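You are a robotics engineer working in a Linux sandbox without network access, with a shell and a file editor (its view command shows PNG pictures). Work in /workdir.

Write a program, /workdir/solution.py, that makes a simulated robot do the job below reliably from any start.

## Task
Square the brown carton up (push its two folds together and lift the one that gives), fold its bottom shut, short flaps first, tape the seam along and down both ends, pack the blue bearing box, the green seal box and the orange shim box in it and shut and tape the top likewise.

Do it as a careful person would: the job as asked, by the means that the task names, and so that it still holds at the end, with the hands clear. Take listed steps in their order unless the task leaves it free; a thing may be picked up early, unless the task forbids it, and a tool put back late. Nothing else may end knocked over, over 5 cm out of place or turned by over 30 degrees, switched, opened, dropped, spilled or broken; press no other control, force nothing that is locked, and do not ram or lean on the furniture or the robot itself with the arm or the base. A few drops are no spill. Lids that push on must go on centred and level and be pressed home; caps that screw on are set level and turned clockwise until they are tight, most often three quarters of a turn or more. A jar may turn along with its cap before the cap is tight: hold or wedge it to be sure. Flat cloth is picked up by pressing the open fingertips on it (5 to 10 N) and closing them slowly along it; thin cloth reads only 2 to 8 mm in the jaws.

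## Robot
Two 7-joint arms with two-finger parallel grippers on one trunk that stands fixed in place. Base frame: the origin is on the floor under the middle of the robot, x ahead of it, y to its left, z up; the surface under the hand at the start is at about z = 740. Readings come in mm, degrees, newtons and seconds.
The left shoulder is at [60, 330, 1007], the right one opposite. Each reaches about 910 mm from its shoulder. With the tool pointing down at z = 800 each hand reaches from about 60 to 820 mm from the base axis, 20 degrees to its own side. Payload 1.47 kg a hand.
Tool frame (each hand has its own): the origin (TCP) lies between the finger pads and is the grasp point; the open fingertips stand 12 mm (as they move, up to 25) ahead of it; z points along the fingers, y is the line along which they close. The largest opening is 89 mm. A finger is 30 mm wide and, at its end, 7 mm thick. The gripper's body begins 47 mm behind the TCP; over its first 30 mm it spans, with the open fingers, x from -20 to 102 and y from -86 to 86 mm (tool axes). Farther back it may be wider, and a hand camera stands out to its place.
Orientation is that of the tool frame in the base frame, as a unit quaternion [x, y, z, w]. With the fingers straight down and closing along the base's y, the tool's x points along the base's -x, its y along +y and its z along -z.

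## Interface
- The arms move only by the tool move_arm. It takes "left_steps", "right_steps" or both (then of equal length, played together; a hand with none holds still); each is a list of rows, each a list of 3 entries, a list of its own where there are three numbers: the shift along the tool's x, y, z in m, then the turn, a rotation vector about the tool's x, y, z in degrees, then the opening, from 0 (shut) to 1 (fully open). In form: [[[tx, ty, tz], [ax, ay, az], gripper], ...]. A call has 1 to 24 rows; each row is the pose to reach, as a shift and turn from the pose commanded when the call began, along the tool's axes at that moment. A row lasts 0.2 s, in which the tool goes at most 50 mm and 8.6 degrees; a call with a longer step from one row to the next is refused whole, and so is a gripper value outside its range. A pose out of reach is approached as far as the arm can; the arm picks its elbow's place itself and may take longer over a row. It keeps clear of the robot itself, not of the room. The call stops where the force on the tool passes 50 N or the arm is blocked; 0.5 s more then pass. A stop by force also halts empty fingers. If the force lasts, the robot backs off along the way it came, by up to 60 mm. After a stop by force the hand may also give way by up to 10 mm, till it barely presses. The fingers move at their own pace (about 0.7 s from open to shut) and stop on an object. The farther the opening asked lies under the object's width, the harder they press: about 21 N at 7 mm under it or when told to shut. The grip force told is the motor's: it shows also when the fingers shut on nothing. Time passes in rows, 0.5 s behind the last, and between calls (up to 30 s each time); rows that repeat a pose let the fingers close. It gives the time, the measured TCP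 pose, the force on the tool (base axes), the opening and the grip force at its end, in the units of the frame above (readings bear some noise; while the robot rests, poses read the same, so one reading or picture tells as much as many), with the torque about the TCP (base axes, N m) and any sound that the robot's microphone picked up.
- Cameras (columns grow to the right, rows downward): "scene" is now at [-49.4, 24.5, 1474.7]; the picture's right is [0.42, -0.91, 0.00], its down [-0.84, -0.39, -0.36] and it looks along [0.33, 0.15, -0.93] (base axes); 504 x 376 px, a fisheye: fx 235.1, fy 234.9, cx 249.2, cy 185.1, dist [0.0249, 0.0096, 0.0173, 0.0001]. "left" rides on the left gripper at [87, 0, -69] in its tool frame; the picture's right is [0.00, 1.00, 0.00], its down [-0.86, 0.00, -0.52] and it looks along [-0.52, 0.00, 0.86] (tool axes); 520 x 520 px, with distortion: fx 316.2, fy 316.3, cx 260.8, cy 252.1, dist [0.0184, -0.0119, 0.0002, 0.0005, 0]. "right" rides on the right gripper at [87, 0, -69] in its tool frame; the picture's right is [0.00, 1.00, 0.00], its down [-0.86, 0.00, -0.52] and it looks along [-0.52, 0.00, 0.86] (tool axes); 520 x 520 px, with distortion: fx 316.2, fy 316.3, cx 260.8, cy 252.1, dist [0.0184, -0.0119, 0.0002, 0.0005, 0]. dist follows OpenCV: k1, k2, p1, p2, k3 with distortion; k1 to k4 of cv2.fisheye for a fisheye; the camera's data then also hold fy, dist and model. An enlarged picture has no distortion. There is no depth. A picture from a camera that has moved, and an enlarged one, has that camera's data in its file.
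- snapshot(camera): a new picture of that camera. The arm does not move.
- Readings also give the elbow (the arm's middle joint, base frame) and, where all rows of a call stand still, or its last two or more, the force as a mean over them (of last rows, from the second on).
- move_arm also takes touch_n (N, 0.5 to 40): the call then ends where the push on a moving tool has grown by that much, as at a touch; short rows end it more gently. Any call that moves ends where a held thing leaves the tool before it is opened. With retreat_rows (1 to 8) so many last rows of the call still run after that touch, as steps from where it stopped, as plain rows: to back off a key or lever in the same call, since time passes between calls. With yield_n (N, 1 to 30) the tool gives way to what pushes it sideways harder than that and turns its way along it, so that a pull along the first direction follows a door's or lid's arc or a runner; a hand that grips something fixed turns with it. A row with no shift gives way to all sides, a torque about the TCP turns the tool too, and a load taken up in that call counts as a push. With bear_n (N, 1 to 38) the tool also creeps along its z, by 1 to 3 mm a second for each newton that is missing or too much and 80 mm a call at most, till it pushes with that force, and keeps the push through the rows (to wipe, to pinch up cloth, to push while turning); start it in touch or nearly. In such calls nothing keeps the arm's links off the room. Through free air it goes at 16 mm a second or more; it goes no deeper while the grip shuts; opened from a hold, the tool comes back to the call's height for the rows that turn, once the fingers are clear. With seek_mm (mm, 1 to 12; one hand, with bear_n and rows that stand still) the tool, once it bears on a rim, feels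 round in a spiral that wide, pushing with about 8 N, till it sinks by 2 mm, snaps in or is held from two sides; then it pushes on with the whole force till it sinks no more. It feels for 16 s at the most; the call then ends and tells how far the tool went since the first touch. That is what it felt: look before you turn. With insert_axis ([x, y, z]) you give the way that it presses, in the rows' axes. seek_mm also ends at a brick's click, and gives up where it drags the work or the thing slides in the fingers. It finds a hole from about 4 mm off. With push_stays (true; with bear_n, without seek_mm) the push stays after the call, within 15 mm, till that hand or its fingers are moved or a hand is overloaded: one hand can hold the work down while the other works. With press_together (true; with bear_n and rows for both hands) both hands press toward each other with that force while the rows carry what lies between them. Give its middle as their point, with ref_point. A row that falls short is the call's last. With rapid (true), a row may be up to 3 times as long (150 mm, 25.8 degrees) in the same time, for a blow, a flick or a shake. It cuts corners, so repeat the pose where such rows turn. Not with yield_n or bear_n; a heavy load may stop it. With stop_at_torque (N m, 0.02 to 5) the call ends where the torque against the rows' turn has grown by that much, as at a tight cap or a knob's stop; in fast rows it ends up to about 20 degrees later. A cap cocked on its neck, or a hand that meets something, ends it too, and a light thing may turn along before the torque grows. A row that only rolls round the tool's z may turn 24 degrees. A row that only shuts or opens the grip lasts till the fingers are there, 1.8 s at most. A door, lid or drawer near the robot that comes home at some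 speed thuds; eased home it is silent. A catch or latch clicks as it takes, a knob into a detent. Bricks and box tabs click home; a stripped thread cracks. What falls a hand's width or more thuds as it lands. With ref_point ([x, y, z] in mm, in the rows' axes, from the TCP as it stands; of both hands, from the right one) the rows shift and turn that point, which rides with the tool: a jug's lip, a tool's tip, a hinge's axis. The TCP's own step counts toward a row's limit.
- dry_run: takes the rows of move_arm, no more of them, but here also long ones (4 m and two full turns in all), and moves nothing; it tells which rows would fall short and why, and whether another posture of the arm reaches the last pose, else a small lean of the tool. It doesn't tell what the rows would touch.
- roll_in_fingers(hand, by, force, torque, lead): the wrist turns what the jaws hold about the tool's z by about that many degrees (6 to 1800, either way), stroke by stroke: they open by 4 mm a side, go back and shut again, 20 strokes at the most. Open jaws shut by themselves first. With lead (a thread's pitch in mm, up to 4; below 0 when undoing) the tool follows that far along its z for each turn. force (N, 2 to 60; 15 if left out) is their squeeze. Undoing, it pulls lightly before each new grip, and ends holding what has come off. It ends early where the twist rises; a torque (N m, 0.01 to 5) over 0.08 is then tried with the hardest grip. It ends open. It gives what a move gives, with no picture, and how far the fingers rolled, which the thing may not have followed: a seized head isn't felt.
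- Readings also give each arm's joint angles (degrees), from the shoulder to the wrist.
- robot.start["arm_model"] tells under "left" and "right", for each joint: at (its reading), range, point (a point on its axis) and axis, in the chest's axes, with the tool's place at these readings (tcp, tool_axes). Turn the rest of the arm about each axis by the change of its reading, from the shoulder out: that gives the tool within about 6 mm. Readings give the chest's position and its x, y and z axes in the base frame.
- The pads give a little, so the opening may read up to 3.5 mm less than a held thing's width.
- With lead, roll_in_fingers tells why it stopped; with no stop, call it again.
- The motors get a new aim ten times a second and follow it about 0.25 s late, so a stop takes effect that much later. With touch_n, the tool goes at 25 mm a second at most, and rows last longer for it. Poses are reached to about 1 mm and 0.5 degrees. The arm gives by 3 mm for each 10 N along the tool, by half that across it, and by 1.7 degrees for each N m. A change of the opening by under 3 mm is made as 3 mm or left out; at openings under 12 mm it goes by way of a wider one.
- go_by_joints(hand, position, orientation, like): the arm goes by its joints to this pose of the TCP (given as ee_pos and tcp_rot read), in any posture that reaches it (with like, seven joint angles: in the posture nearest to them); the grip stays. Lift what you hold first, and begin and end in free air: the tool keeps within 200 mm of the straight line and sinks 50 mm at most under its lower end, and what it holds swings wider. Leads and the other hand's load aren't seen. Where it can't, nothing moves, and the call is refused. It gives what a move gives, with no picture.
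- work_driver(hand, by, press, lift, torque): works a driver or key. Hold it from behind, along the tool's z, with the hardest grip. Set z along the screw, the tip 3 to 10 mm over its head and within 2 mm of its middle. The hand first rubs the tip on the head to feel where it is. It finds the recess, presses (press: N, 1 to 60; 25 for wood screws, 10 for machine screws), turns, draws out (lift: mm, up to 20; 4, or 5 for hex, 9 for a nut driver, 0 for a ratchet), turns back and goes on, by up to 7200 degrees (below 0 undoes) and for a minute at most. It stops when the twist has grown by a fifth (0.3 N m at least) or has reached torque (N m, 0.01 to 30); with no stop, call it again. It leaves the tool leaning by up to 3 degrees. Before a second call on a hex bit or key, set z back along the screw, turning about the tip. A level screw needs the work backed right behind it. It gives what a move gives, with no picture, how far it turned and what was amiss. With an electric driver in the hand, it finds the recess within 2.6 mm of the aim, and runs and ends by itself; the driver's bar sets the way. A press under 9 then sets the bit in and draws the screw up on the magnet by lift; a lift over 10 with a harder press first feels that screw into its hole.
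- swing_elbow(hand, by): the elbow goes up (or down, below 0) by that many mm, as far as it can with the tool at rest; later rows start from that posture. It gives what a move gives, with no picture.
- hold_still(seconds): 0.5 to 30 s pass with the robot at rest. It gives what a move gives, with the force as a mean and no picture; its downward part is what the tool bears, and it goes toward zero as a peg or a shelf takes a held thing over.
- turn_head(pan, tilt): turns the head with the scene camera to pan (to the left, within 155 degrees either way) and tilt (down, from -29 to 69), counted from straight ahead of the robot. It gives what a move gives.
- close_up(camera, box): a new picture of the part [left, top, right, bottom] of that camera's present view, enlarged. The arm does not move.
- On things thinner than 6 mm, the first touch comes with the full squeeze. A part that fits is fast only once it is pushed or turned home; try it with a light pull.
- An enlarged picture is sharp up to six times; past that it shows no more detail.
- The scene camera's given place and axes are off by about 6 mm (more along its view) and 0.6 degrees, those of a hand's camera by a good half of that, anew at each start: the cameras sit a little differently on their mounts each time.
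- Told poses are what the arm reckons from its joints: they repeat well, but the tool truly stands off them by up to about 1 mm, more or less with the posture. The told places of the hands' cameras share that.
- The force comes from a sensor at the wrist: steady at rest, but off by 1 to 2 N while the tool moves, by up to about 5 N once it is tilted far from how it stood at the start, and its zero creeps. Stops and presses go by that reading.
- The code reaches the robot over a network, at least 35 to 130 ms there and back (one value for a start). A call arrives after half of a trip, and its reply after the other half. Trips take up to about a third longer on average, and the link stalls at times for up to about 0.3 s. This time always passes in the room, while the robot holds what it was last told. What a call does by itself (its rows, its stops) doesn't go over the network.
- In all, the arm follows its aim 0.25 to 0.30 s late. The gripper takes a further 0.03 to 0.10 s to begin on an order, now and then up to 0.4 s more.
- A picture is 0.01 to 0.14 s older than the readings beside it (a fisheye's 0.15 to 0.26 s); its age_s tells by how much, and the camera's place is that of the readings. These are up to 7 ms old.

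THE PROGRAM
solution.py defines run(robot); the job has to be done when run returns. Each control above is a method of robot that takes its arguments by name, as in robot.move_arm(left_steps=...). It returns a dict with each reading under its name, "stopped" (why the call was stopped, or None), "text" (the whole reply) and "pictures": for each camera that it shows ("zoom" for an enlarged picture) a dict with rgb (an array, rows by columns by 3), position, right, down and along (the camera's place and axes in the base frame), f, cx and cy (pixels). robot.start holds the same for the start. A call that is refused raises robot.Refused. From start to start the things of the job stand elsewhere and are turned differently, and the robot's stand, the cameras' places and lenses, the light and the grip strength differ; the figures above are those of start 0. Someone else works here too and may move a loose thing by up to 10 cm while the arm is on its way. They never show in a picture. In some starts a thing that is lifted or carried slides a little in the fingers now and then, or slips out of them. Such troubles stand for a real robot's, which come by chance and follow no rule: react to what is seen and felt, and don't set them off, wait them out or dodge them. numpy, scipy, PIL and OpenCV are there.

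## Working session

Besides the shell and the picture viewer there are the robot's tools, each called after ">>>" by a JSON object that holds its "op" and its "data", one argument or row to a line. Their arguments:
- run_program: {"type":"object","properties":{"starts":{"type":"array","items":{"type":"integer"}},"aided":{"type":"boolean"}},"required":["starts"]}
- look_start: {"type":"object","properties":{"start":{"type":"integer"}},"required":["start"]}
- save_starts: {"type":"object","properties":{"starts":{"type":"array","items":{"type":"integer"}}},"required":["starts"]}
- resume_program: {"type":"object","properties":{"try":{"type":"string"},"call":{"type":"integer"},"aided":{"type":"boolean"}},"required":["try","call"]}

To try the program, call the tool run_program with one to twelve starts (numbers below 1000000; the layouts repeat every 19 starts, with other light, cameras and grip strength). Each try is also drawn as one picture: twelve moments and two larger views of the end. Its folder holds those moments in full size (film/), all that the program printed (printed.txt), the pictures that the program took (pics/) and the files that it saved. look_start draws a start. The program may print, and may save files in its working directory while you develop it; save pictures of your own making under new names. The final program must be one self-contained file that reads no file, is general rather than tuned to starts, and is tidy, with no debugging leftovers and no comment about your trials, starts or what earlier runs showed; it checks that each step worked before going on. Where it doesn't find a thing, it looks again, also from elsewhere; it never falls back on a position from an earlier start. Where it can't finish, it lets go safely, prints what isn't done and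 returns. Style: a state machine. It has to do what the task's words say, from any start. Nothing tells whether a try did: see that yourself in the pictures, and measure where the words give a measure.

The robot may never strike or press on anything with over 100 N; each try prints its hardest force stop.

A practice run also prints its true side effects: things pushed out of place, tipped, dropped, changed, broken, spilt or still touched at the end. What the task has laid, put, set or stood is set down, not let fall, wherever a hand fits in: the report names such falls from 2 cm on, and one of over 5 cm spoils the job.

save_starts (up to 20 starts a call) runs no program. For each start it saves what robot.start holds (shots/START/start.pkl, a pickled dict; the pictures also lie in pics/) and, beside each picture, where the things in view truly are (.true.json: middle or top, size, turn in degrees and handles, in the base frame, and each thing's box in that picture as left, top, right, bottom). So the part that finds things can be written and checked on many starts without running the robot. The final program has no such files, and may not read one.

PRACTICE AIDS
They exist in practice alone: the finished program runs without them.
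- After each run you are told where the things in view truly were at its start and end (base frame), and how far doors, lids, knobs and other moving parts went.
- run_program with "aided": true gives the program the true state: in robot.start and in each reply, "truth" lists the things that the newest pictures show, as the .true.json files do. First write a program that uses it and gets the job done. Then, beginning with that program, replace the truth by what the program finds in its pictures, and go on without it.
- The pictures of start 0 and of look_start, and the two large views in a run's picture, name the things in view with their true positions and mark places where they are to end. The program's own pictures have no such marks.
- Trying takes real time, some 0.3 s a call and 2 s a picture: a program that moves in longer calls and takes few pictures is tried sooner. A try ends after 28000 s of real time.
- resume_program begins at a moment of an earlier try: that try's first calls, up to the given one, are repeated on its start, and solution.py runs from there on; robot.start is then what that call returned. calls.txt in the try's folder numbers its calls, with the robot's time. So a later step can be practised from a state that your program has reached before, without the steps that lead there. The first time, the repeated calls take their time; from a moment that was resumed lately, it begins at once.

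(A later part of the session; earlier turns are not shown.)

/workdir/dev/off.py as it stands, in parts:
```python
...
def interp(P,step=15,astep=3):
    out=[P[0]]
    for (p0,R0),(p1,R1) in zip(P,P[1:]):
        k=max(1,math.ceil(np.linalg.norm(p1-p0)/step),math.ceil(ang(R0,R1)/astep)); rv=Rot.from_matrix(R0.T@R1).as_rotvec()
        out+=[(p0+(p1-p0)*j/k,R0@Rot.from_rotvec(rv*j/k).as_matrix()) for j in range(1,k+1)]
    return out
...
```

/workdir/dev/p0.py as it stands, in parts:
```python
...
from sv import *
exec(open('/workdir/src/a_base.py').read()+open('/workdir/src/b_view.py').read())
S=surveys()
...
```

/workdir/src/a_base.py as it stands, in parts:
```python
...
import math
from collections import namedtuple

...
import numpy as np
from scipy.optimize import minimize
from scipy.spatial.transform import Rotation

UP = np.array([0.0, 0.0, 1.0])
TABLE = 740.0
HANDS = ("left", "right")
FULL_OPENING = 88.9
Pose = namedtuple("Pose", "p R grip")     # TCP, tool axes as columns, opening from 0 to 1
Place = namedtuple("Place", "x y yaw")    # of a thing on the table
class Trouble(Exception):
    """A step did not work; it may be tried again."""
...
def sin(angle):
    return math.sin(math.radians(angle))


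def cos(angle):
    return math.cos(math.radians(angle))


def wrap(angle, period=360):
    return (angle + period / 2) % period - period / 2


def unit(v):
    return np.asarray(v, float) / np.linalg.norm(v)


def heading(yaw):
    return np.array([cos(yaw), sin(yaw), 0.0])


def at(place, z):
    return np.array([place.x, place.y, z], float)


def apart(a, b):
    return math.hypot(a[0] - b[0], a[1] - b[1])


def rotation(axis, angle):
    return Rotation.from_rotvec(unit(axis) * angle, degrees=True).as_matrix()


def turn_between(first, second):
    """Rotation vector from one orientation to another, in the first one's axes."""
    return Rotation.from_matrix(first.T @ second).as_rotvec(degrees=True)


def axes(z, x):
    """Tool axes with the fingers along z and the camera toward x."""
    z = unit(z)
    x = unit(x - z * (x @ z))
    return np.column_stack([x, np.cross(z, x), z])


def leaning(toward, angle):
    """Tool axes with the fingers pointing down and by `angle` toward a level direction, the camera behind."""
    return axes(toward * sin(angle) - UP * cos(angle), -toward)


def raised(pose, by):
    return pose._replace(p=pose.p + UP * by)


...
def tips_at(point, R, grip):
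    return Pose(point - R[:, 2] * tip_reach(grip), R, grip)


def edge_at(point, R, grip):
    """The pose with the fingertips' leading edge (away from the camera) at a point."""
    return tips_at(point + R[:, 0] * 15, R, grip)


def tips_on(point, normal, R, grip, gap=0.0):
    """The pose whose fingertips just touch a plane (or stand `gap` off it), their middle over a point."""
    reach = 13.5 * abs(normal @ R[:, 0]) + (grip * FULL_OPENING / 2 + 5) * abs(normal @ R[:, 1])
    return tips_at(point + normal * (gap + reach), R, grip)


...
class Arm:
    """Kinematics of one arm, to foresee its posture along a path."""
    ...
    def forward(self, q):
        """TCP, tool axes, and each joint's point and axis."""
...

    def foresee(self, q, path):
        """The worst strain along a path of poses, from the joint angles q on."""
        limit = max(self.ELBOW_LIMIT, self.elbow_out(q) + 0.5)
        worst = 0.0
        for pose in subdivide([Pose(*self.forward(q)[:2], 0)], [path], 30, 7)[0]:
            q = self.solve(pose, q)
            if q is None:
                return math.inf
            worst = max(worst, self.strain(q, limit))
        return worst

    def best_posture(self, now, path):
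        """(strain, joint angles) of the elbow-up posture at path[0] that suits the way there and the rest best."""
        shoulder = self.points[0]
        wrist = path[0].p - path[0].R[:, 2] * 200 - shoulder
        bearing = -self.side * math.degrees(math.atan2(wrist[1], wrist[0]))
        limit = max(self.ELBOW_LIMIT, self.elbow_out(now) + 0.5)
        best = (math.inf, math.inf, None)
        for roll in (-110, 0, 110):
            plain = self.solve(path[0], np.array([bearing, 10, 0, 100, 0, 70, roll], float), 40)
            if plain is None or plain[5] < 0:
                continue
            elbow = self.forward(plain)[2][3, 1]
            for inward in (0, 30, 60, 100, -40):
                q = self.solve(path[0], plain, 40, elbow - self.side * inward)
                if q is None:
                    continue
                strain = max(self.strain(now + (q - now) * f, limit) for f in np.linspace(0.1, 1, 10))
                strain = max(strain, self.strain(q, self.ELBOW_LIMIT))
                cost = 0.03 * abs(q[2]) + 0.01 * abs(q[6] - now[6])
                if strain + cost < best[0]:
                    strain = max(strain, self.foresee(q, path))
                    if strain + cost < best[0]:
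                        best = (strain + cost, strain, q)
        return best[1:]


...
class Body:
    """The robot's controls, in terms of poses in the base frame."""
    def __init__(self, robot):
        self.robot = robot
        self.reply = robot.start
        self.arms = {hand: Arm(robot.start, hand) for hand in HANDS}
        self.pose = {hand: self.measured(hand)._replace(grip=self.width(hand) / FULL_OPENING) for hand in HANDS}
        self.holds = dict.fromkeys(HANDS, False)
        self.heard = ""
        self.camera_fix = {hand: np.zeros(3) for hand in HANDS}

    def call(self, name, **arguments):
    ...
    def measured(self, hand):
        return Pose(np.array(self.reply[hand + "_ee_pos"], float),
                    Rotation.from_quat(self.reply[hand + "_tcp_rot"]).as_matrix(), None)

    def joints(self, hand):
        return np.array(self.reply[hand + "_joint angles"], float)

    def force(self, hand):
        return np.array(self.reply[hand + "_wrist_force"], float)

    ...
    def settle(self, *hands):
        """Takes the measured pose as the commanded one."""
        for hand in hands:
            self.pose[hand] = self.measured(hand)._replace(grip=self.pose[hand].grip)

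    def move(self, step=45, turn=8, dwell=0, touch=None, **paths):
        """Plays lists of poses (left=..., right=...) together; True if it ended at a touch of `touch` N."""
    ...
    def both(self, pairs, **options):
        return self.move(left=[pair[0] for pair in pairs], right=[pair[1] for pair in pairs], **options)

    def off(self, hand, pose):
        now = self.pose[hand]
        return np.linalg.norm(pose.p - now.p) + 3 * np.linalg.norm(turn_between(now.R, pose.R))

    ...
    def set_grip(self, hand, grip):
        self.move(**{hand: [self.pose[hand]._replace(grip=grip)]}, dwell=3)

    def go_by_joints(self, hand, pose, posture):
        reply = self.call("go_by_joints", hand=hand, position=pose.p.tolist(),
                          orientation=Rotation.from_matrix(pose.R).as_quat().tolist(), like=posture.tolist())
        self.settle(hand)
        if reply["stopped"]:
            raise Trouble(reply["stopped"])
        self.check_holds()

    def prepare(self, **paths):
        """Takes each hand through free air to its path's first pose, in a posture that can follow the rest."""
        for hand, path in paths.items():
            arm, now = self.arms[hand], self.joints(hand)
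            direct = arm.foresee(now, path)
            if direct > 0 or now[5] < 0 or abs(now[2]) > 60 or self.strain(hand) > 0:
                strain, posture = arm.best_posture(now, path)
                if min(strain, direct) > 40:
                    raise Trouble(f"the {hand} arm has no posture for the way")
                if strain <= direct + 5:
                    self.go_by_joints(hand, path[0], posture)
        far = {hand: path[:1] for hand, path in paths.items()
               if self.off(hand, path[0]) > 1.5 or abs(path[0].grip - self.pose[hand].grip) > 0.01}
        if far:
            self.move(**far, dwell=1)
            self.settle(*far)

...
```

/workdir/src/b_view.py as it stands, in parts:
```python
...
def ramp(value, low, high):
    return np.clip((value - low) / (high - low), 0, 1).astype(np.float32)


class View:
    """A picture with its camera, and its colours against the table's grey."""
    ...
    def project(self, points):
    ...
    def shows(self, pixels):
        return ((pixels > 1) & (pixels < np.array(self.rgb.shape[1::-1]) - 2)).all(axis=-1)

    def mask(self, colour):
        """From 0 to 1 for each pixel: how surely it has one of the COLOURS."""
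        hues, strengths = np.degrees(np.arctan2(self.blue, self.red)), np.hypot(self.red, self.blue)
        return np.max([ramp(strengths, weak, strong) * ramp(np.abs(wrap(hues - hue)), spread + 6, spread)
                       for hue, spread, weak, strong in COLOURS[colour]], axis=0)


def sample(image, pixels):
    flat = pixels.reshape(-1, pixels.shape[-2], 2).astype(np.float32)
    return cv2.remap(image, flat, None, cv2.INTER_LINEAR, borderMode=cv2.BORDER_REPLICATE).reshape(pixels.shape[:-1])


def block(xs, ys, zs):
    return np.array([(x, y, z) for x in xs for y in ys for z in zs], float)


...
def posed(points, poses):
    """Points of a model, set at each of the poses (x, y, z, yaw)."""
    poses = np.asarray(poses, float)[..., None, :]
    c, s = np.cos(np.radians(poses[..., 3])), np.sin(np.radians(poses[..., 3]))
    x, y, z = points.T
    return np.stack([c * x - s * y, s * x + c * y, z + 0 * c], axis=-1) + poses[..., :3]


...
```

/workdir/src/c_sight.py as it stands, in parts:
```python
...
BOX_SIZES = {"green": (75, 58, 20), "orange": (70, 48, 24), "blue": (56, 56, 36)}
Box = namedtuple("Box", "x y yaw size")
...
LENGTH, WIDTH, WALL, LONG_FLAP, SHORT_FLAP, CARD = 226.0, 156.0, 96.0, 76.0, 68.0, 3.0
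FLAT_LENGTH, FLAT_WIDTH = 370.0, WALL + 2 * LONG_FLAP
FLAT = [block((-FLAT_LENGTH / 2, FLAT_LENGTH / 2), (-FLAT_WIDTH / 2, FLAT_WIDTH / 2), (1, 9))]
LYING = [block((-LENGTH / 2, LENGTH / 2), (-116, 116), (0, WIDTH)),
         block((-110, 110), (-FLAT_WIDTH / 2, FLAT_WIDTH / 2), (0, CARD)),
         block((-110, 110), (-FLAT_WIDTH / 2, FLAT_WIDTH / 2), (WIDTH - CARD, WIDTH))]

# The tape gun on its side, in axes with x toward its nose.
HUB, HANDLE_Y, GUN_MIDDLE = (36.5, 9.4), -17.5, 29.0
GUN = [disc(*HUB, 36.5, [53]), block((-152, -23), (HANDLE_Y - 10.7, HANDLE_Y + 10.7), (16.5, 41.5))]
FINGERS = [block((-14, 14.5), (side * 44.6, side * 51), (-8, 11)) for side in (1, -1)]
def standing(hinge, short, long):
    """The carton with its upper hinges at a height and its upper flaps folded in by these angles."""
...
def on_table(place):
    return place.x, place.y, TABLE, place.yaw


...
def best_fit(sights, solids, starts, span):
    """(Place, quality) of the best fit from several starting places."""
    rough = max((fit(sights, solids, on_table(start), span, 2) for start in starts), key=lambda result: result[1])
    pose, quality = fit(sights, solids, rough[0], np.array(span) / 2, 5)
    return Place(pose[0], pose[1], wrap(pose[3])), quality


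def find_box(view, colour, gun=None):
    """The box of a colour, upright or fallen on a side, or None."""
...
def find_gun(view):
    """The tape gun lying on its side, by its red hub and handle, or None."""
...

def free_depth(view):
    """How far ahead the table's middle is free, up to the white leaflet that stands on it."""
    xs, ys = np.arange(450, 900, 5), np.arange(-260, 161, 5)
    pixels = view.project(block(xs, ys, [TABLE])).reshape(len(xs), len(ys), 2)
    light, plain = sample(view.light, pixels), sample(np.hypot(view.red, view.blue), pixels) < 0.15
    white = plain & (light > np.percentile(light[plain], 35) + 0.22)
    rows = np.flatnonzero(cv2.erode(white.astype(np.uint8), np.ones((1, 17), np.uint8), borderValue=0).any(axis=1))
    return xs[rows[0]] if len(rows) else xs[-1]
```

```bash
cd /workdir; python3 - <<'E'
s=open('src/a_base.py').read()
s=s.replace("from collections import namedtuple","from collections import Counter, namedtuple").replace("from scipy.optimize import minimize\n","")
a=s.index("    def prepare(self"); 
s=s[:a]+'''    def plan(self, hand, path):
        """(strain, posture to take first or None) for following a path of poses."""
        arm, now = self.arms[hand], self.joints(hand)
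        direct = arm.foresee(now, path)
        awkward = now[5] < 0 or abs(now[2]) > 50 or arm.strain(now, Arm.ELBOW_LIMIT) > 0
        if direct > 0 or awkward or np.linalg.norm(turn_between(self.pose[hand].R, path[0].R)) > 120:
            strain, posture = arm.best_posture(now, path)
            if strain <= direct + 5:
                return strain, posture
        return direct, None

    def prepare(self, **paths):
        """Takes each hand through free air to its path's first pose, in a posture that can follow the rest."""
        for hand, path in paths.items():
            strain, posture = self.plan(hand, path)
            if strain > 40:
                raise Trouble(f"the {hand} arm has no posture for the way")
            if posture is not None:
                self.go_by_joints(hand, path[0], posture)
        far = {hand: path[:1] for hand, path in paths.items()
               if self.off(hand, path[0]) > 3 or abs(path[0].grip - self.pose[hand].grip) > 0.01}
        if far:
            self.move(**far, dwell=1)
            self.settle(*far)

    def prepare_both(self, pairs):
        self.prepare(left=[pair[0] for pair in pairs], right=[pair[1] for pair in pairs])

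    def raise_elbow(self, hand):
        self.call("swing_elbow", hand=hand, by=200)
'''
s=s.replace('''        self.camera_fix = {hand: np.zeros(3) for hand in HANDS}
''','')
s=s.replace('''def rotation(axis''','''def between(a, b, f):
    return Place(a.x + (b.x - a.x) * f, a.y + (b.y - a.y) * f, a.yaw + wrap(b.yaw - a.yaw) * f)


def rotation(axis''')
s=s.replace('''                strain = max(self.strain(now + (q - now) * f, limit) for f in np.linspace(0.1, 1, 10))
''','''                way = [now + (q - now) * f for f in np.linspace(0.1, 1, 10)]
                strain = max(self.strain(part, limit) + self.sag(part, path[0], now) for part in way)
''')
s=s.replace('''    def foresee(self''','''    def sag(self, q, goal, start):
        """How far the tool hangs too low on a way by the joints; the leaflet stands tall at the table's back."""
        p, first = self.forward(q)[0], self.forward(start)[0]
        floor = 1040 if p[0] > max(goal.p[0], first[0], 620) + 20 else min(goal.p[2], first[2], 980) - 15
        return max(0, floor - p[2])

    def foresee(self''')
open('src/a_base.py','w').write(s)
E
cat >> src/c_sight.py <<'E'


def handle_in_jaws(view, tool):
    """(along x, along z, pitch) of the gun's handle in the tool's axes, or None."""
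    frame = tool.R @ np.array([[1, 0, 0], [0, 0, -1], [0, 1, 0]])
    view.position, view.axes = frame.T @ (view.position - tool.p), frame.T @ view.axes
    handle = [block((-19, 80), (-11.5, 11.5), (-10.7, 10.7))]
    pose, quality = fit([(view, view.mask("red"))], handle, (0, 4, 0, -7), (12, 9, 0, 15), 7)
    return np.array([pose[0], pose[1], -pose[3]]) if quality > 0.3 else None


def taped(view, points):
    """The share of points, of those in view, that tape covers."""
    pixels = view.project(points)
    pixels = pixels[view.shows(pixels)]
    return float(sample(view.mask("tape"), pixels).mean()) if len(pixels) else 0.0


class Eyes:
    """The three cameras, with what has been learned of how they sit."""

    def __init__(self, body):
        self.body = body
        self.mounts = {}                    # each hand camera's place in its tool's axes
        self.scene_error = np.zeros(3)
        self.wide = None

    def aim_head(self, pan, tilt):
        self.body.call("turn_head", pan=pan, tilt=tilt)
        self.wide = View(self.body.call("snapshot", camera="scene")["pictures"]["scene"])

    def scene(self, x, y):
        """An enlarged picture of the table around a point."""
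        size = np.array(self.wide.rgb.shape[1::-1])
        middle = np.clip(self.wide.project(np.array([x, y, TABLE])), 86, size - 86)
        box = [int(value + side * 85) for side in (-1, 1) for value in middle]
        view = View(self.body.call("close_up", camera="scene", box=box)["pictures"]["zoom"], slack=5)
        view.position -= self.scene_error
        return view

    def hand(self, hand):
        """A hand camera's picture.  The first clear one of the open fingers tells where that camera sits."""
        view, tool = View(self.body.call("snapshot", camera=hand)["pictures"][hand]), self.body.measured(hand)
        if hand not in self.mounts and self.body.width(hand) > FULL_OPENING - 1:
            dark = ramp(view.light - np.median(view.light), -0.4, -1.1)
            pose, quality = fit([(view, dark)], [finger @ tool.R.T for finger in FINGERS], (*tool.p, 0), (9, 9, 9, 0), 7)
            if quality > 0.29:
                self.mounts[hand] = tool.R.T @ (view.position - pose[:3])
        if hand in self.mounts:
            view.position = tool.p + tool.R @ self.mounts[hand]
        return view
E
cat > src/d_poses.py <<'E'


# ---------------------------------------------------------------- poses of the hands

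PARK = (Pose(np.array([440.0, 250.0, 1120.0]), axes(-UP, heading(0)), 1),
        Pose(np.array([430.0, -400.0, 1150.0]), axes(-UP, heading(0)), 1))
HINGE = {"bottom": TABLE + LONG_FLAP + WALL, "top": TABLE + WALL + 5}     # of the upper flaps, while that side is up
FRONT_TO_MIDDLE = 75.0      # along the flat carton, from the wall that stays on the table to its middle


def overhead(x, y, z):
    """The hand's camera looks straight down at a point."""
    return Pose(np.array([x - 40.0, y, z]), leaning(heading(0), 31), 1)


def at_ends(place, reach, z):
    """Both hands stand off the carton's ends and look at it."""
    u = heading(place.yaw)
    return [Pose(at(place, z) - d * reach, leaning(d, 20), 1) for d in (u, -u)]


def pressing(place, z):
    """Both hands' fingertips on the flat carton, on a line through its middle."""
    u = heading(place.yaw)
    return [tips_on(at(place, z) - d * 95, UP, leaning(d, 12), 0.35) for d in (u, -u)]


def squaring(place, opened, squeeze):
    """The fingertips on the two folds while the walls stand at an angle; past 40 the whole carton rocks."""
    u = heading(place.yaw)
    rocked = np.interp(opened, [40, 90, 135], [0, 25, 53]) if opened > 0 else np.interp(-opened, [95, 104, 128, 134], [4, 15, 44, 52])
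    rise = abs(opened) - rocked
    pivot = at(place, TABLE + CARD) + u * 110
    high = np.interp(abs(opened), [20, 70], [0, 1])
    left = pivot + 220 * (UP * sin(rocked) - u * cos(rocked)) - (1 - high) * UP * 0.9 - high * u * 3
    right = pivot + 150 * (UP * sin(rise) + u * cos(rise)) + high * (u * 3 - UP * 6)
    return [edge_at(left + u * squeeze, leaning(u, max(6, rise - 62)), 0.55),
            edge_at(right - u * squeeze, leaning(-u, 6), 0.55)]


def clamping(place, z, roll, squeeze):
    """The open fingertips on the middles of both end walls."""
    u, up = heading(place.yaw), UP * cos(roll) + heading(place.yaw + 90) * sin(roll)
    return [edge_at(at(place, z) - d * (LENGTH / 2 - squeeze), axes(d * sin(32) - up * cos(32), -d), 0.8)
            for d in (u, -u)]


def on_flap(hinge, inward, angle, radius, R, grip, gap):
    """The fingertips on the outside of a flap that is folded in by an angle."""
    normal, along = UP * sin(angle) - inward * cos(angle), inward * sin(angle) + UP * cos(angle)
    return tips_on(hinge + along * radius, normal, R, grip, gap + CARD / 2)


def on_short_flaps(place, z, angle, gap=0):
    u, lean = heading(place.yaw), np.interp(angle, [0, 60, 135, 170], [25, 18, 8, 0])
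    return [on_flap(at(place, z) - d * (LENGTH - CARD) / 2, d, angle, 50, leaning(d, lean), 0.3, gap) for d in (u, -u)]


def on_long_flaps(place, z, angle, gap=0):
    return [on_flap(at(place, z) - heading(yaw) * (WIDTH - CARD) / 2, heading(yaw), angle, 56,
                    leaning(heading(yaw + 45), 22), 0, gap) for yaw in (place.yaw - 90, place.yaw + 90)]


def both_raised(pair, by):
    return [raised(pose, by) for pose in pair]


# ---------------------------------------------------------------- the small boxes

GRIP_DEPTH = 14.0
# In the order of packing: the box's middle and the camera's bearing in the carton's axes, and how far toward
# the camera the fingers take the box.  The hand fits into the carton only on a slant.
PACKING = {"green": (-56, -21, 42, 19), "orange": (61, -26, 135, 19), "blue": (11, 27, -52, 12)}
Grip = namedtuple("Grip", "turn offset lean")     # the camera stands `turn` degrees from the box's length


def extent(box, yaw):
    return (box.size[0] * abs(cos(yaw - box.yaw)) + box.size[1] * abs(sin(yaw - box.yaw))) / 2


def gap(a, b):
    """The room between two footprints; below zero where they overlap."""
    return max(abs((at(a, 0) - at(b, 0)) @ heading(yaw)) - extent(a, yaw) - extent(b, yaw)
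               for yaw in (a.yaw, a.yaw + 90, b.yaw, b.yaw + 90))


def across(box, grip):
    return box.size[0] if grip.turn % 180 else box.size[1]


def on_box(box, grip, floor, spare=None):
    """The hand on a box that stands on `floor`: gripping it, or with so many mm to spare."""
    toward, width = heading(box.yaw + grip.turn), across(box, grip)
    z = floor + box.size[2] - GRIP_DEPTH + 15 * abs(sin(grip.lean))
    pose = tips_at(at(box, z) + toward * grip.offset, leaning(-toward, grip.lean), width / FULL_OPENING)
    return pose._replace(grip=min(1, (width + (-8 if spare is None else spare)) / FULL_OPENING))


def finger_room(box, grip, others):
    """The least room that the open fingers have beside other things."""
    yaw = box.yaw + grip.turn
    middles = [at(box, 0) + heading(yaw) * grip.offset + heading(yaw + side) * (across(box, grip) / 2 + 10)
               for side in (90, -90)]
    return min((gap(Box(*middle[:2], yaw, (32 + abs(grip.lean), 10)), other) for middle in middles for other in others),
               default=math.inf)


def above(pose, z):
    """A pose at a height over another, drawn in where the left arm would not reach."""
    out = pose.p[:2] - pose.R[:2, 2] * 200 - (60, 330)
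    p = pose.p[:2] - unit(out) * max(0, np.linalg.norm(out) - 640)
    return pose._replace(p=np.array([*p, z]))


def drag_path(flat, goal):
    """Places on the flat carton's way; its far corner never swings out toward the leaflet."""
    def depth(place):
        return extent(Box(*place, (FLAT_LENGTH, FLAT_WIDTH)), 0)
    shares = np.linspace(0, 1, 7)
    return [place._replace(x=place.x + depth(flat) * (1 - f) + depth(goal) * f - depth(place))
            for f, place in zip(shares, [between(flat, goal, f) for f in shares])]


# ---------------------------------------------------------------- the tape gun

GUN_STAND = Place(596.0, -474.0, 60.0)      # where it lies between uses
GUN_GRIP = np.array([0.0, 4.0, 7.0])        # the handle in the jaws: along x, along z, pitch
ROLLER_TO_GRIP = np.array([-183.0, -33.0, 0.0])     # toward the nose, away from the roll, along the roller


def on_gun(place, tilt=0):
    """The hand on the gun's handle, the camera over its tail; tilted, the gun stands on the rim of its roll."""
    nose = heading(place.yaw)
    turn = rotation(nose, -tilt)
    handle = posed(np.array([[-42.0, HANDLE_Y, max(GUN_MIDDLE * cos(tilt), 24 * cos(tilt) + 82 * sin(tilt))]]),
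                   on_table(place))[0]
    return Pose(handle + turn @ UP * GUN_GRIP[1], turn @ leaning(nose, GUN_GRIP[2]), 0)


def on_gun_reversed(place):
    return on_gun(place)._replace(R=axes(-UP, heading(place.yaw)))


def gun_lift():
    """From the gun's stand into the air.  The table bears it till its weight can no longer twist it in the jaws."""
    ahead = heading(GUN_STAND.yaw - 78)
    aloft = Pose(np.array([620.0, -440.0, 1020.0]), rotation(ahead, 80) @ axes(ahead, UP), 0)
    return [on_gun(GUN_STAND, tilt) for tilt in (0, 10, 20, 30, 40, 50, 62)] + [aloft]


def taping(place, top, held, along, up, tilt):
    """The gun's roller at a point over the seam's line, its nose pointing down and by `tilt` backward."""
    way = -heading(place.yaw)
    nose, side = -UP * cos(tilt) - way * sin(tilt), way * cos(tilt) - UP * sin(tilt)
    gun = np.column_stack([nose, side, np.cross(nose, side)])
    tool = axes(np.array([sin(held[2]), 0, cos(held[2])]), np.array([-1.0, 0, 0]))
    return Pose(at(place, top + up) + way * along + gun @ (ROLLER_TO_GRIP - tool @ [held[0], 0, held[1]]), gun @ tool, 0)
E
cat > src/e_job.py <<'E'


# ---------------------------------------------------------------- the job

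class Job:
    """Each state looks, acts, checks, and returns the name of the next state."""

    def __init__(self, robot):
        self.body = Body(robot)
        self.eyes = Eyes(self.body)
        self.side = "bottom"        # the side of the carton that is being shut
        self.home = None            # where the carton is worked on
        self.flat = self.carton = self.gun = self.gun_home = None
        self.boxes = {}             # those on the table
        self.packed = []
        self.way_back = []          # poses on which the hand that holds something can lay it down

    # ---- looking

    def search(self, name, find, x, y):
        """Looks for a thing from the head, first around a point, then from above with each hand."""
        self.lift_hands()
        self.body.prepare_both([PARK])
        for spot in ((x, y), (540, 230), (520, -90), (570, -450)):
            found = find(self.eyes.scene(*spot))
            if found:
                return found
        for hand, y in (("left", 280), ("left", 40), ("right", -200), ("right", -450)):
            self.body.prepare(**{hand: [overhead(580, y, 1080)]})
            found = find(self.eyes.hand(hand))
            if found:
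                return found
        raise Trouble(f"the {name} is nowhere to be seen")

    def search_box(self, colour):
        self.boxes[colour] = self.search(f"{colour} box", lambda view: find_box(view, colour, self.gun), 540, 230)

    def outline_from_ends(self, solids, place):
        sights = [(view, view.mask("brown")) for view in map(self.eyes.hand, HANDS)]
        found, quality = best_fit(sights, solids, [place], (24, 24, 0, 9))
        if quality < 0.55:
            starts = [Place(place.x + x, place.y + y, place.yaw + turn)
                      for x in range(-100, 101, 50) for y in range(-100, 101, 50) for turn in (-25, 0, 25)]
            found, quality = best_fit(sights, solids, starts, (30, 30, 0, 14))
        return found if quality > 0.45 else None

    def see_flat(self):
        for _ in range(3):
            expected = self.flat
            self.body.prepare_both([at_ends(expected._replace(yaw=-90), 200, 950)])
            self.flat = self.outline_from_ends(FLAT, expected) or self.search("carton", find_flat, *expected[:2])
            if apart(self.flat, expected) < 30:
                return self.flat
        raise Trouble("the flat carton does not stay where it is seen")

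    def see_carton(self, solids, z=1010):
        """Where the erected carton is, if it has the shape of these solids."""
        for _ in range(3):
            expected = self.carton
            self.body.prepare_both([at_ends(expected, 213, z)])
            found = self.outline_from_ends(solids, expected)
            self.carton = found or self.search("carton", lambda view: find_erected(view, solids, expected), *expected[:2])
            if found and apart(found, expected) < 30:
                return found
        raise Trouble("the carton does not stay where it is seen")

    def see_standing(self, short, long):
        return self.see_carton(standing(HINGE[self.side], short, long), HINGE[self.side] + 100)

    def see_gun(self, grip):
        """The right hand comes to hover over the gun's handle."""
        for _ in range(4):
            expected = self.gun
            pose = grip(expected)._replace(grip=1)
            self.body.prepare(right=[raised(pose, 215), pose] + (gun_lift() if grip is on_gun else []))
            found = find_gun(self.eyes.hand("right"))
            self.gun = found or self.search("tape gun", find_gun, *expected[:2])
            if found and apart(found, expected) < 25:
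                return found
        raise Trouble("the tape gun does not stay where it is seen")

    # ---- shared moves

    def lift_hands(self, z=1000):
        low = {hand: [raised(pose, z - pose.p[2])] for hand, pose in self.body.pose.items() if pose.p[2] < z - 5}
        if low:
            self.body.move(**low)

    def close_on(self, hand, grip, width, name):
        self.body.set_grip(hand, grip)
        if not width - 5 < self.body.width(hand) < width + 3:
            self.body.set_grip(hand, min(1, (max(width, self.body.width(hand)) + 12) / FULL_OPENING))
            raise Trouble(f"the fingers did not close on the {name}")
        self.body.holds[hand] = self.body.width(hand)

    def release(self, hand, grip):
        self.body.holds[hand] = False
        self.body.set_grip(hand, grip)

    def reach_down(self, hand, pose, name):
        """The open fingers go down round a thing, gently."""
        self.body.move(**{hand: [raised(pose, 45)]}, dwell=1)
        if self.body.move(**{hand: [pose]}, step=5, touch=5):
            raise Trouble(f"a finger touched down beside the {name}")

    def clamp_and_carry(self, goal, heights, turn=False, lift=6):
        """Both hands clamp the end walls and take the carton to a place; a turn rolls it over by a quarter."""
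        start, body = self.carton, self.body

        def hold(f, squeeze, up=0):
            z = heights[0] * cos(90 * f) + heights[1] * sin(90 * f) if turn else heights[0]
            return clamping(between(start, goal, f), TABLE + z + up, 90 * f - 45 if turn else 0, squeeze)

        way = [hold(f, 4, lift) for f in np.linspace(0, 1, 13 if turn else 7)]
        come, leave = [hold(0, -50, 60), hold(0, -25)], [hold(1, -35), hold(1, -55, 60)]
        z = max(body.pose["left"].p[2], 950)
        body.prepare_both([at_ends(start, 213, z)] + come + way + leave + [at_ends(goal, 213, z)])
        body.both(come)
        body.both([hold(0, -7)], step=10)
        body.both([hold(0, 4)], step=2.5, dwell=2)
        pinch = (body.force("right") - body.force("left")) @ heading(start.yaw) / 2
        if pinch > 1:
            body.both(way, step=12)
            body.both([hold(1, 4)], step=3, dwell=1)
            self.carton = goal
        else:
            leave = [hold(0, -35), hold(0, -55, 60)]
        body.both([hold(pinch > 1, -10)], step=3)
        body.both(leave, step=25)
        self.lift_hands(950)
        if pinch <= 1:
            raise Trouble("the hands did not get hold of the carton")

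    # ---- the small boxes

    def work_area(self):
        """Footprints that the carton and the low parts of the hands will cover."""
        area = [Box(self.home.x, -60, 0, (290, 440))]
        if self.flat:
            area += [Box(*place, (FLAT_LENGTH + 30, FLAT_WIDTH + 30)) for place in drag_path(self.flat, self.flat_home())]
        return area

    def free_slot(self, colour, grip):
        """The nearest place for a box that is well clear of the work and of the other boxes."""
        box, others = self.boxes[colour], [other for name, other in self.boxes.items() if name != colour]
        slots = [Box(x, y, -grip.turn, box.size) for x in range(450, 651, 10) for y in range(220, 381, 10)]
        slots = [slot for slot in slots if all(gap(slot, area) > 12 for area in self.work_area())
                 and all(gap(slot, other) > 28 for other in others)]
        if not slots:
            raise Trouble(f"there is no free place for the {colour} box")
        return min(slots, key=lambda slot: apart(slot, box) + 2 * max(0, slot.y - 290) + max(0, slot.x - 610))

    def box_way(self, colour, grips, onward):
        """The first grip that has room and that the arm can follow through, with its poses, or None."""
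        box = self.boxes[colour]
        others = [other for name, other in self.boxes.items() if name != colour]
        others += [Box(*self.flat, (FLAT_LENGTH, FLAT_WIDTH))] if self.flat and box.size[2] < 28 else []
        for grip in sorted(grips, key=lambda grip: abs(grip.lean) - min(8, finger_room(box, grip, others))):
            if finger_room(box, grip, others) > 1:
                pose = on_box(box, grip, TABLE, FULL_OPENING)
                path = [above(pose, 985), above(pose, 890), pose] + onward(box, grip)
                if self.body.plan("left", path)[0] < 10:
                    return grip, path
        return None

    def take_box(self, colour, grips, onward):
        """Grips a box; returns the grip, or None if none of these will do."""
        for _ in range(4):
            expected, way = self.boxes[colour], self.box_way(colour, grips(self.boxes[colour]), onward)
            if way is None:
                return None
            grip, path = way
            self.body.prepare(left=path)
            self.body.move(left=path[1:2], dwell=1)
            box = find_box(self.eyes.hand("left"), colour, self.gun)
            if box is None:
                self.search_box(colour)
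                continue
            period = 90 if box.size[0] == box.size[1] else 180
            box = self.boxes[colour] = box._replace(yaw=expected.yaw + wrap(box.yaw - expected.yaw, period))
            if box.size == expected.size and apart(box, expected) < 15 and abs(box.yaw - expected.yaw) < 12:
                self.reach_down("left", on_box(box, grip, TABLE, 11), f"{colour} box")
                self.close_on("left", on_box(box, grip, TABLE).grip, across(box, grip), f"{colour} box")
                self.way_back = [above(on_box(box, grip, TABLE), 985), on_box(box, grip, TABLE)]
                return grip
            self.body.move(left=path[:1])
        raise Trouble(f"the {colour} box does not stay where it is seen")

    def set_down(self, pose, spare):
        """Lowers the held box till it stands, and lets go."""
        if self.body.move(left=[raised(pose, -6)], step=5, touch=4) and self.body.pose["left"].p[2] > pose.p[2] + 12:
            raise Trouble("the box met something on its way down")
        self.release("left", min(1, (self.body.width("left") + spare) / FULL_OPENING))

    def move_box(self, colour):
        """Sets a box on a free place; False if it can't be gripped as things lie."""
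        def grips(box):
            return [Grip(turn, 0, lean) for turn in (0, 180, 90, 270) for lean in (0, 20, -20)]

        def onward(box, grip):
            end = on_box(self.free_slot(colour, grip), grip, TABLE)
            return [raised(on_box(box, grip, TABLE), 46), raised(end, 46), raised(end, 10), end]

        grip = self.take_box(colour, grips, onward)
        if grip is None:
            return False
        path, slot = onward(self.boxes[colour], grip), self.free_slot(colour, grip)
        self.body.move(left=path[:-1], step=25)
        self.boxes[colour], self.way_back = slot, [path[1], path[-1]]
        self.set_down(path[-1], 14)
        self.body.move(left=[above(self.body.pose["left"], 985)])
        return True

    # ---- states

    def survey(self):
        self.eyes.aim_head(0, 50)
        self.gun = self.gun_home = self.search("tape gun", find_gun, 570, -450)
        rough = self.search("carton", find_flat, 520, -90)
        depth = free_depth(self.eyes.scene(650, -50))
        for colour in BOX_SIZES:
            self.search_box(colour)
        self.body.prepare(left=[overhead(660, 130, 1075)], right=[overhead(660, -300, 1075)])
        self.flat = self.outline_from_ends(FLAT, rough) or rough
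        error = at(rough, 0) - at(self.flat, 0)
        if np.linalg.norm(error) < 35:
            self.eyes.scene_error += error
            depth -= error[0]
            self.boxes = {colour: box._replace(x=box.x - error[0], y=box.y - error[1]) for colour, box in self.boxes.items()}
        self.home = Place(min(495, depth - 165), -30, -90)
        return "park_gun"

    def flat_home(self):
        return self.home._replace(y=self.home.y - FRONT_TO_MIDDLE)

    def slide_gun(self, goal):
        """Slides the gun over the table; a grip from the nose's side keeps the wrist off its stop."""
        start = self.see_gun(on_gun_reversed)
        goal = goal()
        self.reach_down("right", on_gun_reversed(start)._replace(grip=0.5), "tape gun")
        self.close_on("right", 0, 22, "tape gun")
        self.way_back = []
        self.body.move(right=[on_gun_reversed(between(start, goal, f)) for f in (0.5, 1)], step=20, turn=6, dwell=1)
        self.gun = goal
        self.release("right", 0.5)
        self.body.move(right=[raised(self.body.pose["right"], 215)])
        found = self.see_gun(on_gun_reversed)
        return apart(found, goal) < 20 and abs(wrap(found.yaw - goal.yaw)) < 10

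    def park_gun(self):
        def stand():
            if apart(self.gun, GUN_STAND) > 1:
                self.gun_home = self.gun
            return GUN_STAND
        self.slide_gun(stand)
        return "clear"

    def clear(self):
        """Moves the boxes that are in the way."""
        blocking = [colour for colour, box in self.boxes.items() if any(gap(box, area) < 0 for area in self.work_area())]
        if not blocking:
            return "align"
        if not any(self.move_box(colour) for colour in sorted(blocking, key=lambda colour: -self.boxes[colour].y)):
            if not any(self.move_box(colour) for colour in self.boxes if colour not in blocking):
                raise Trouble("a box that is in the way can't be gripped")
        return "clear"

    def align(self):
        """Drags the flat carton, pressed under the fingertips, to lie square before the robot."""
        flat, goal, body = self.see_flat(), self.flat_home(), self.body
        turn = wrap(goal.yaw - flat.yaw)
        if apart(flat, goal) < 15 and abs(turn) < 5:
            return "square"
        way = drag_path(flat, goal)
        way = way[:1 + int(6 * min(1, 48 / max(1, abs(turn))))]
        skew = -90 - (way[0].yaw + way[-1].yaw) / 2
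        lines = [place._replace(yaw=place.yaw + skew) for place in way]
        body.prepare_both([pressing(lines[0], 930)] + [pressing(line, TABLE) for line in lines] + [pressing(lines[-1], 930)])
        body.both([pressing(lines[0], TABLE + 25)])
        for z in (4, 2.5, 1, -0.5, -2):
            body.both([pressing(lines[0], TABLE + z)], step=4, dwell=2)
            if min(body.force(hand)[2] for hand in HANDS) > 6:
                break
        body.both([pressing(line, TABLE + z) for line in lines[1:]], step=12, turn=4, dwell=1)
        self.flat = way[-1]
        body.both([pressing(lines[-1], TABLE + 20)], step=8)
        self.lift_hands(930)
        return "align"

    def square(self):
        """Pushes the folds together, lifts the one that gives, and bends the creases well past square."""
        flat, body = self.flat, self.body
        u = heading(flat.yaw)
        place = Place(*(at(flat, 0) - u * FRONT_TO_MIDDLE)[:2], flat.yaw)
        rising = [squaring(place, *step) for step in ((5, 11), (8, 11), (12, 11), (16, 11), (20, 9))]
        lifting = [squaring(place, *step) for step in ((25, 6), (30, 4), (35, 3), (40, 2))]
        bending = [squaring(place, angle, 2) for angle in np.linspace(45, 134, 12)]
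        easing = [squaring(place, -angle, 2) for angle in (128, 120, 112, 104, 98, 95)]
        outside = squaring(place, 2, -9)
        body.prepare_both([at_ends(flat, 200, 950), outside] + lifting + bending + easing)
        body.both([both_raised(outside, 15)])
        body.both([outside], step=4)
        body.both([squaring(place, 2, 11)], step=3, dwell=2)
        body.both(rising, step=5)
        body.both(lifting, step=7)
        body.both(bending, step=12, turn=4, dwell=12)
        body.both(easing, step=12, turn=4, dwell=2)
        left, right = easing[-1]
        body.move(left=[left._replace(p=left.p - u * 9)], step=2)
        body.move(left=[left._replace(p=left.p - u * 30 + UP * 20)],
                  right=[right._replace(p=right.p + u * 8 + UP * 10), right._replace(p=right.p + u * 30 + UP * 20)], step=4)
        self.lift_hands(950)
        self.carton, self.flat = place, None
        return "stand"

    def stand(self):
        """Turns the squared carton bottom up."""
        self.see_carton(LYING)
        self.clamp_and_carry(self.home, (WIDTH / 2, FLAT_WIDTH / 2), turn=True, lift=10)
        return "fold_short"

    def fold(self, poses, angles, back):
        place, z, body = self.carton, HINGE[self.side], self.body
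        come = [both_raised(poses(place, z, 0, 25), 70), poses(place, z, 0, 25)]
        push = [poses(place, z, angle) for angle in angles]
        leave = [poses(place, z, angle, 3) for angle in back]
        body.prepare_both([at_ends(place, 213, z + 100)] + come + push + leave)
        body.both(come)
        body.both(push, step=10, dwell=4)
        felt = min(np.linalg.norm(body.force(hand)) for hand in HANDS)
        body.both(leave, step=10)
        body.both([both_raised(leave[-1], 70)], step=25)
        return felt

    def fold_short(self):
        """Folds the short flaps far down inside, so that they spring back no further than level."""
        self.see_standing(0, 0)
        if self.fold(on_short_flaps, np.linspace(0, 163, 13), np.linspace(150, 65, 7)) < 1:
            raise Trouble("a short flap was not felt")
        return "fold_long"

    def fold_long(self):
        self.see_standing(90, 0)
        if self.fold(on_long_flaps, (0, 10, 20, 30, 45, 55, 65, 75, 82, 88, 94), (85, 70, 55, 40, 30)) < 1:
            raise Trouble("a long flap was not felt")
        return "turn_to_gun"

    def clamp_height(self):
        return [HINGE[self.side] - TABLE - (48 if self.side == "bottom" else 35)]

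    def turn_to_gun(self):
        """Sets the carton on the slant at which the right arm can draw the gun over it."""
        found, goal = self.see_standing(90, 50), Place(self.home.x, 5, -60)
        if apart(found, goal) < 15 and abs(found.yaw - goal.yaw) < 5:
            return "tape"
        self.clamp_and_carry(goal, self.clamp_height(), lift=3)
        return "turn_to_gun"

    def tape(self):
        """The left hand holds the flaps down while the right one draws the gun up one end, over and down the other."""
        place, top, body = self.carton, HINGE[self.side] + 2, self.body
        way, far = -heading(place.yaw), heading(place.yaw + 90)

        def on_seam(up, grip):
            return tips_on(at(place, top + up) + way * 55, UP, leaning(-way, 25), grip)

        def beside_seam(along, out, up):
            return tips_on(at(place, top + up) + way * along + far * out, UP, leaning(-heading(place.yaw + 100), 30), 0.5)

        def draw(*points, **options):
            body.move(right=[taping(place, top, held, *point) for point in points], **options)

        aside = beside_seam(200, 120, 90)
        first_hold = [on_seam(30, 0.75), on_seam(15, 0.65), on_seam(3, 0.55), on_seam(-6, 0.55)]
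        body.prepare(left=[on_seam(90, 0.75), first_hold[-1], aside, beside_seam(60, 58, -6), aside])
        body.move(left=[on_seam(50, 0.75)])
        body.move(left=first_hold, step=4, dwell=2)
        if body.force("left")[2] < 2:
            raise Trouble("the flaps were not felt under the left hand")
        held = self.take_gun(taping(place, top, GUN_GRIP, -190, 60, -35))

        draw((-150, 40, -30), (-150, -55, -40), (-135, -55, -40))
        for along in (-116, -114, -112, -110):
            draw((along, -55, -40), step=4, dwell=2)
            body.heard = ""
            draw((along, -25, -40), step=5, dwell=1)
            if "rip" in body.heard:
                break
            draw((-135, -25, -40), (-135, -55, -40), step=15)
        else:
            raise Trouble("the tape does not take hold")
        draw((along, -4, -40), step=5)
        draw((-119, 8, -35), (-115, 14, -25), (-105, 14, -15), step=3, dwell=2)
        draw((-100, 9, -10), step=3, dwell=2)
        draw((-60, 9, 5), (-20, 9, 10), step=6, dwell=2)
        body.move(left=[raised(body.pose["left"], 15)], step=4)
        body.move(left=[on_seam(60, 0.55)._replace(p=on_seam(60, 0.55).p + way * 30), aside])
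        for point in ((40, 9, 20), (70, 9, 32)):
            body.raise_elbow("right")
            draw(point, step=8)
        body.raise_elbow("right")
        draw((100, 9, 45), step=8)
        draw((110, 10, 55), step=4, turn=3, dwell=1)
        body.move(left=[beside_seam(60, 98, 50), beside_seam(60, 58, 15)])
        body.move(left=[beside_seam(60, 58, -6)], step=4, dwell=2)
        draw((120, 8, 57), (124, 2, 58), (122, -6, 58), (116, -12, 58), step=3, dwell=2)
        draw((116, -60, 58), step=5, dwell=2)
        body.heard = ""
        for tilt in (50, 44, 38):
            draw((120, -60, tilt), turn=2, dwell=2)
        draw((160, -60, 38), step=6, dwell=2)
        cut = "snap" in body.heard
        body.move(left=[beside_seam(60, 78, 40), aside])
        draw((160, 40, 38), (113, 70, 38))
        for point in ((0, 70, 10), (-113, 70, -15), (-190, 60, -35)):
            body.raise_elbow("right")
            draw(point)
        body.raise_elbow("right")
        self.lay_gun_down()
        if not cut:
            raise Trouble("the tape was not heard to part")
        return "check_tape"

    def take_gun(self, ready):
        """Lifts the gun to a pose; returns how its handle sits in the jaws by then."""
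        body = self.body
        found = self.see_gun(on_gun)
        self.reach_down("right", on_gun(found)._replace(grip=0.5), "tape gun")
        self.close_on("right", 0, 22, "tape gun")
        self.way_back = []
        first = handle_in_jaws(self.eyes.hand("right"), body.measured("right"))
        lift = gun_lift()
        body.move(right=lift[:1], step=20, turn=6)
        self.gun = GUN_STAND
        body.raise_elbow("right")
        self.way_back = [ready] + lift[::-1]
        body.move(right=lift[1:] + [ready])
        body.raise_elbow("right")
        now = handle_in_jaws(self.eyes.hand("right"), body.measured("right"))
        return GUN_GRIP if first is None or now is None else GUN_GRIP + now - first

    def lay_gun_down(self):
        self.body.move(right=self.way_back, dwell=1)
        self.release("right", 0.5)
        self.body.move(right=[raised(self.body.pose["right"], 215)])

    def check_tape(self):
        self.see_standing(90, 90)
        return "turn_upright" if self.side == "bottom" else "return_gun"

    def turn_upright(self):
        """Squares the carton to the robot again and rolls it onto its side."""
        if abs(self.carton.yaw - self.home.yaw) > 8 or apart(self.carton, self.home) > 25:
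            self.clamp_and_carry(self.home, self.clamp_height())
            self.see_standing(90, 90)
        self.clamp_and_carry(self.home, (FLAT_WIDTH / 2, WIDTH / 2), turn=True, lift=10)
        return "set_on_bottom"

    def set_on_bottom(self):
        self.see_carton(ON_ITS_SIDE)
        self.clamp_and_carry(self.home, (WIDTH / 2, WALL / 2 + 6), turn=True, lift=10)
        self.side = "top"
        return "pack"

    def pack(self):
        colour = next((colour for colour in PACKING if colour not in self.packed), None)
        if colour is None:
            return "fold_short"
        place, body = self.see_standing(0, 0), self.body
        x, y, bearing, offset = PACKING[colour]

        def grips(box):
            return [Grip(turn, offset, 0) for turn in range(0, 360, 90 if box.size[0] == box.size[1] else 180)]

        def onward(box, grip):
            inside = Box(*posed(np.array([[x, y, 0]]), on_table(place))[0, :2], place.yaw + bearing - grip.turn, box.size)
            end = on_box(inside, grip, TABLE + 2 * CARD)
            return [above(on_box(box, grip, TABLE), 965), above(end, 965), above(end, 935), end]

        self.lift_hands(985)
        body.prepare(right=[PARK[1]])
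        grip = self.take_box(colour, grips, onward)
        if grip is None:
            if not self.move_box(colour):
                raise Trouble(f"the {colour} box can't be gripped")
            return "pack"
        path = onward(self.boxes[colour], grip)
        body.move(left=path[:-1], step=30, dwell=1)
        self.way_back = [path[1]] + self.way_back
        self.set_down(path[-1], 8)
        body.move(left=[above(body.pose["left"], 985)], step=20)
        del self.boxes[colour]
        self.packed.append(colour)
        return "pack"

    def return_gun(self):
        self.lift_hands()
        self.body.prepare(left=[PARK[0]])
        return "hands_clear" if self.slide_gun(lambda: self.gun_home) else "return_gun"

    def hands_clear(self):
        self.lift_hands()
        self.body.prepare_both([PARK])
        return "done"

    # ---- after trouble

    def let_go(self):
        """Lays down what a hand holds and takes both hands up out of the way."""
        body = self.body
        if body.holds["left"]:
            body.move(left=[above(body.pose["left"], self.way_back[0].p[2])], step=20)
            body.move(left=self.way_back[:-1] + [raised(self.way_back[-1], 15)], step=30)
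            self.set_down(self.way_back[-1], 14)
        for hand in HANDS:
            if not body.holds[hand]:
                pose = body.pose[hand]
                body.move(**{hand: [pose._replace(p=pose.p - pose.R[:, 2] * 40)]}, step=10)
        if body.holds["right"]:
            if self.way_back:
                body.move(right=[raised(body.pose["right"], 80)], step=20)
            self.way_back = self.way_back or [body.pose["right"]]
            self.lay_gun_down()
        self.lift_hands()


def run(robot):
    job = Job(robot)
    state, visits = "survey", Counter()
    while state != "done":
        visits[state, job.side] += 1
        if visits[state, job.side] > 8:
            print(f"Not done: the job stopped at '{state}', on the carton's {job.side}.")
            return
        try:
            state = getattr(job, state)()
        except Trouble as trouble:
            print(f"{state}: {trouble}")
            visits[state, job.side] += 1
            try:
                job.let_go()
            except Trouble as another:
                print(f"letting go: {another}")
    print("Done: the carton is packed and taped.")
E
python3 - <<'E'
s=open('/workdir/src/c_sight.py').read()
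s=s.replace('''
# The tape gun on its side''','''ON_ITS_SIDE = [np.minimum(solid, (math.inf, WALL / 2 + 5, math.inf)) for solid in LYING]      # its bottom shut

# The tape gun on its side''')
s=s.replace('''def free_depth''','''def find_erected(view, solids, near):
    """The carton in the shape of these solids, somewhere near a place, or None."""
    starts = [Place(near.x + x, near.y + y, near.yaw + turn)
              for x in range(-120, 121, 60) for y in range(-120, 121, 60) for turn in (-50, -25, 0, 25, 50)]
    place, quality = best_fit([(view, view.mask("brown"))], solids, starts, (36, 36, 0, 14))
    return place if quality > 0.55 else None


def free_depth''')
open('/workdir/src/c_sight.py','w').write(s)
E
python3 -c "
import numpy as np
G=np.array([596,-474])+(-42)*np.array([.5,.866])+(-17.5)*np.array([-.866,.5]); print(G)"
```

```text
[ 590.155 -519.122]
```

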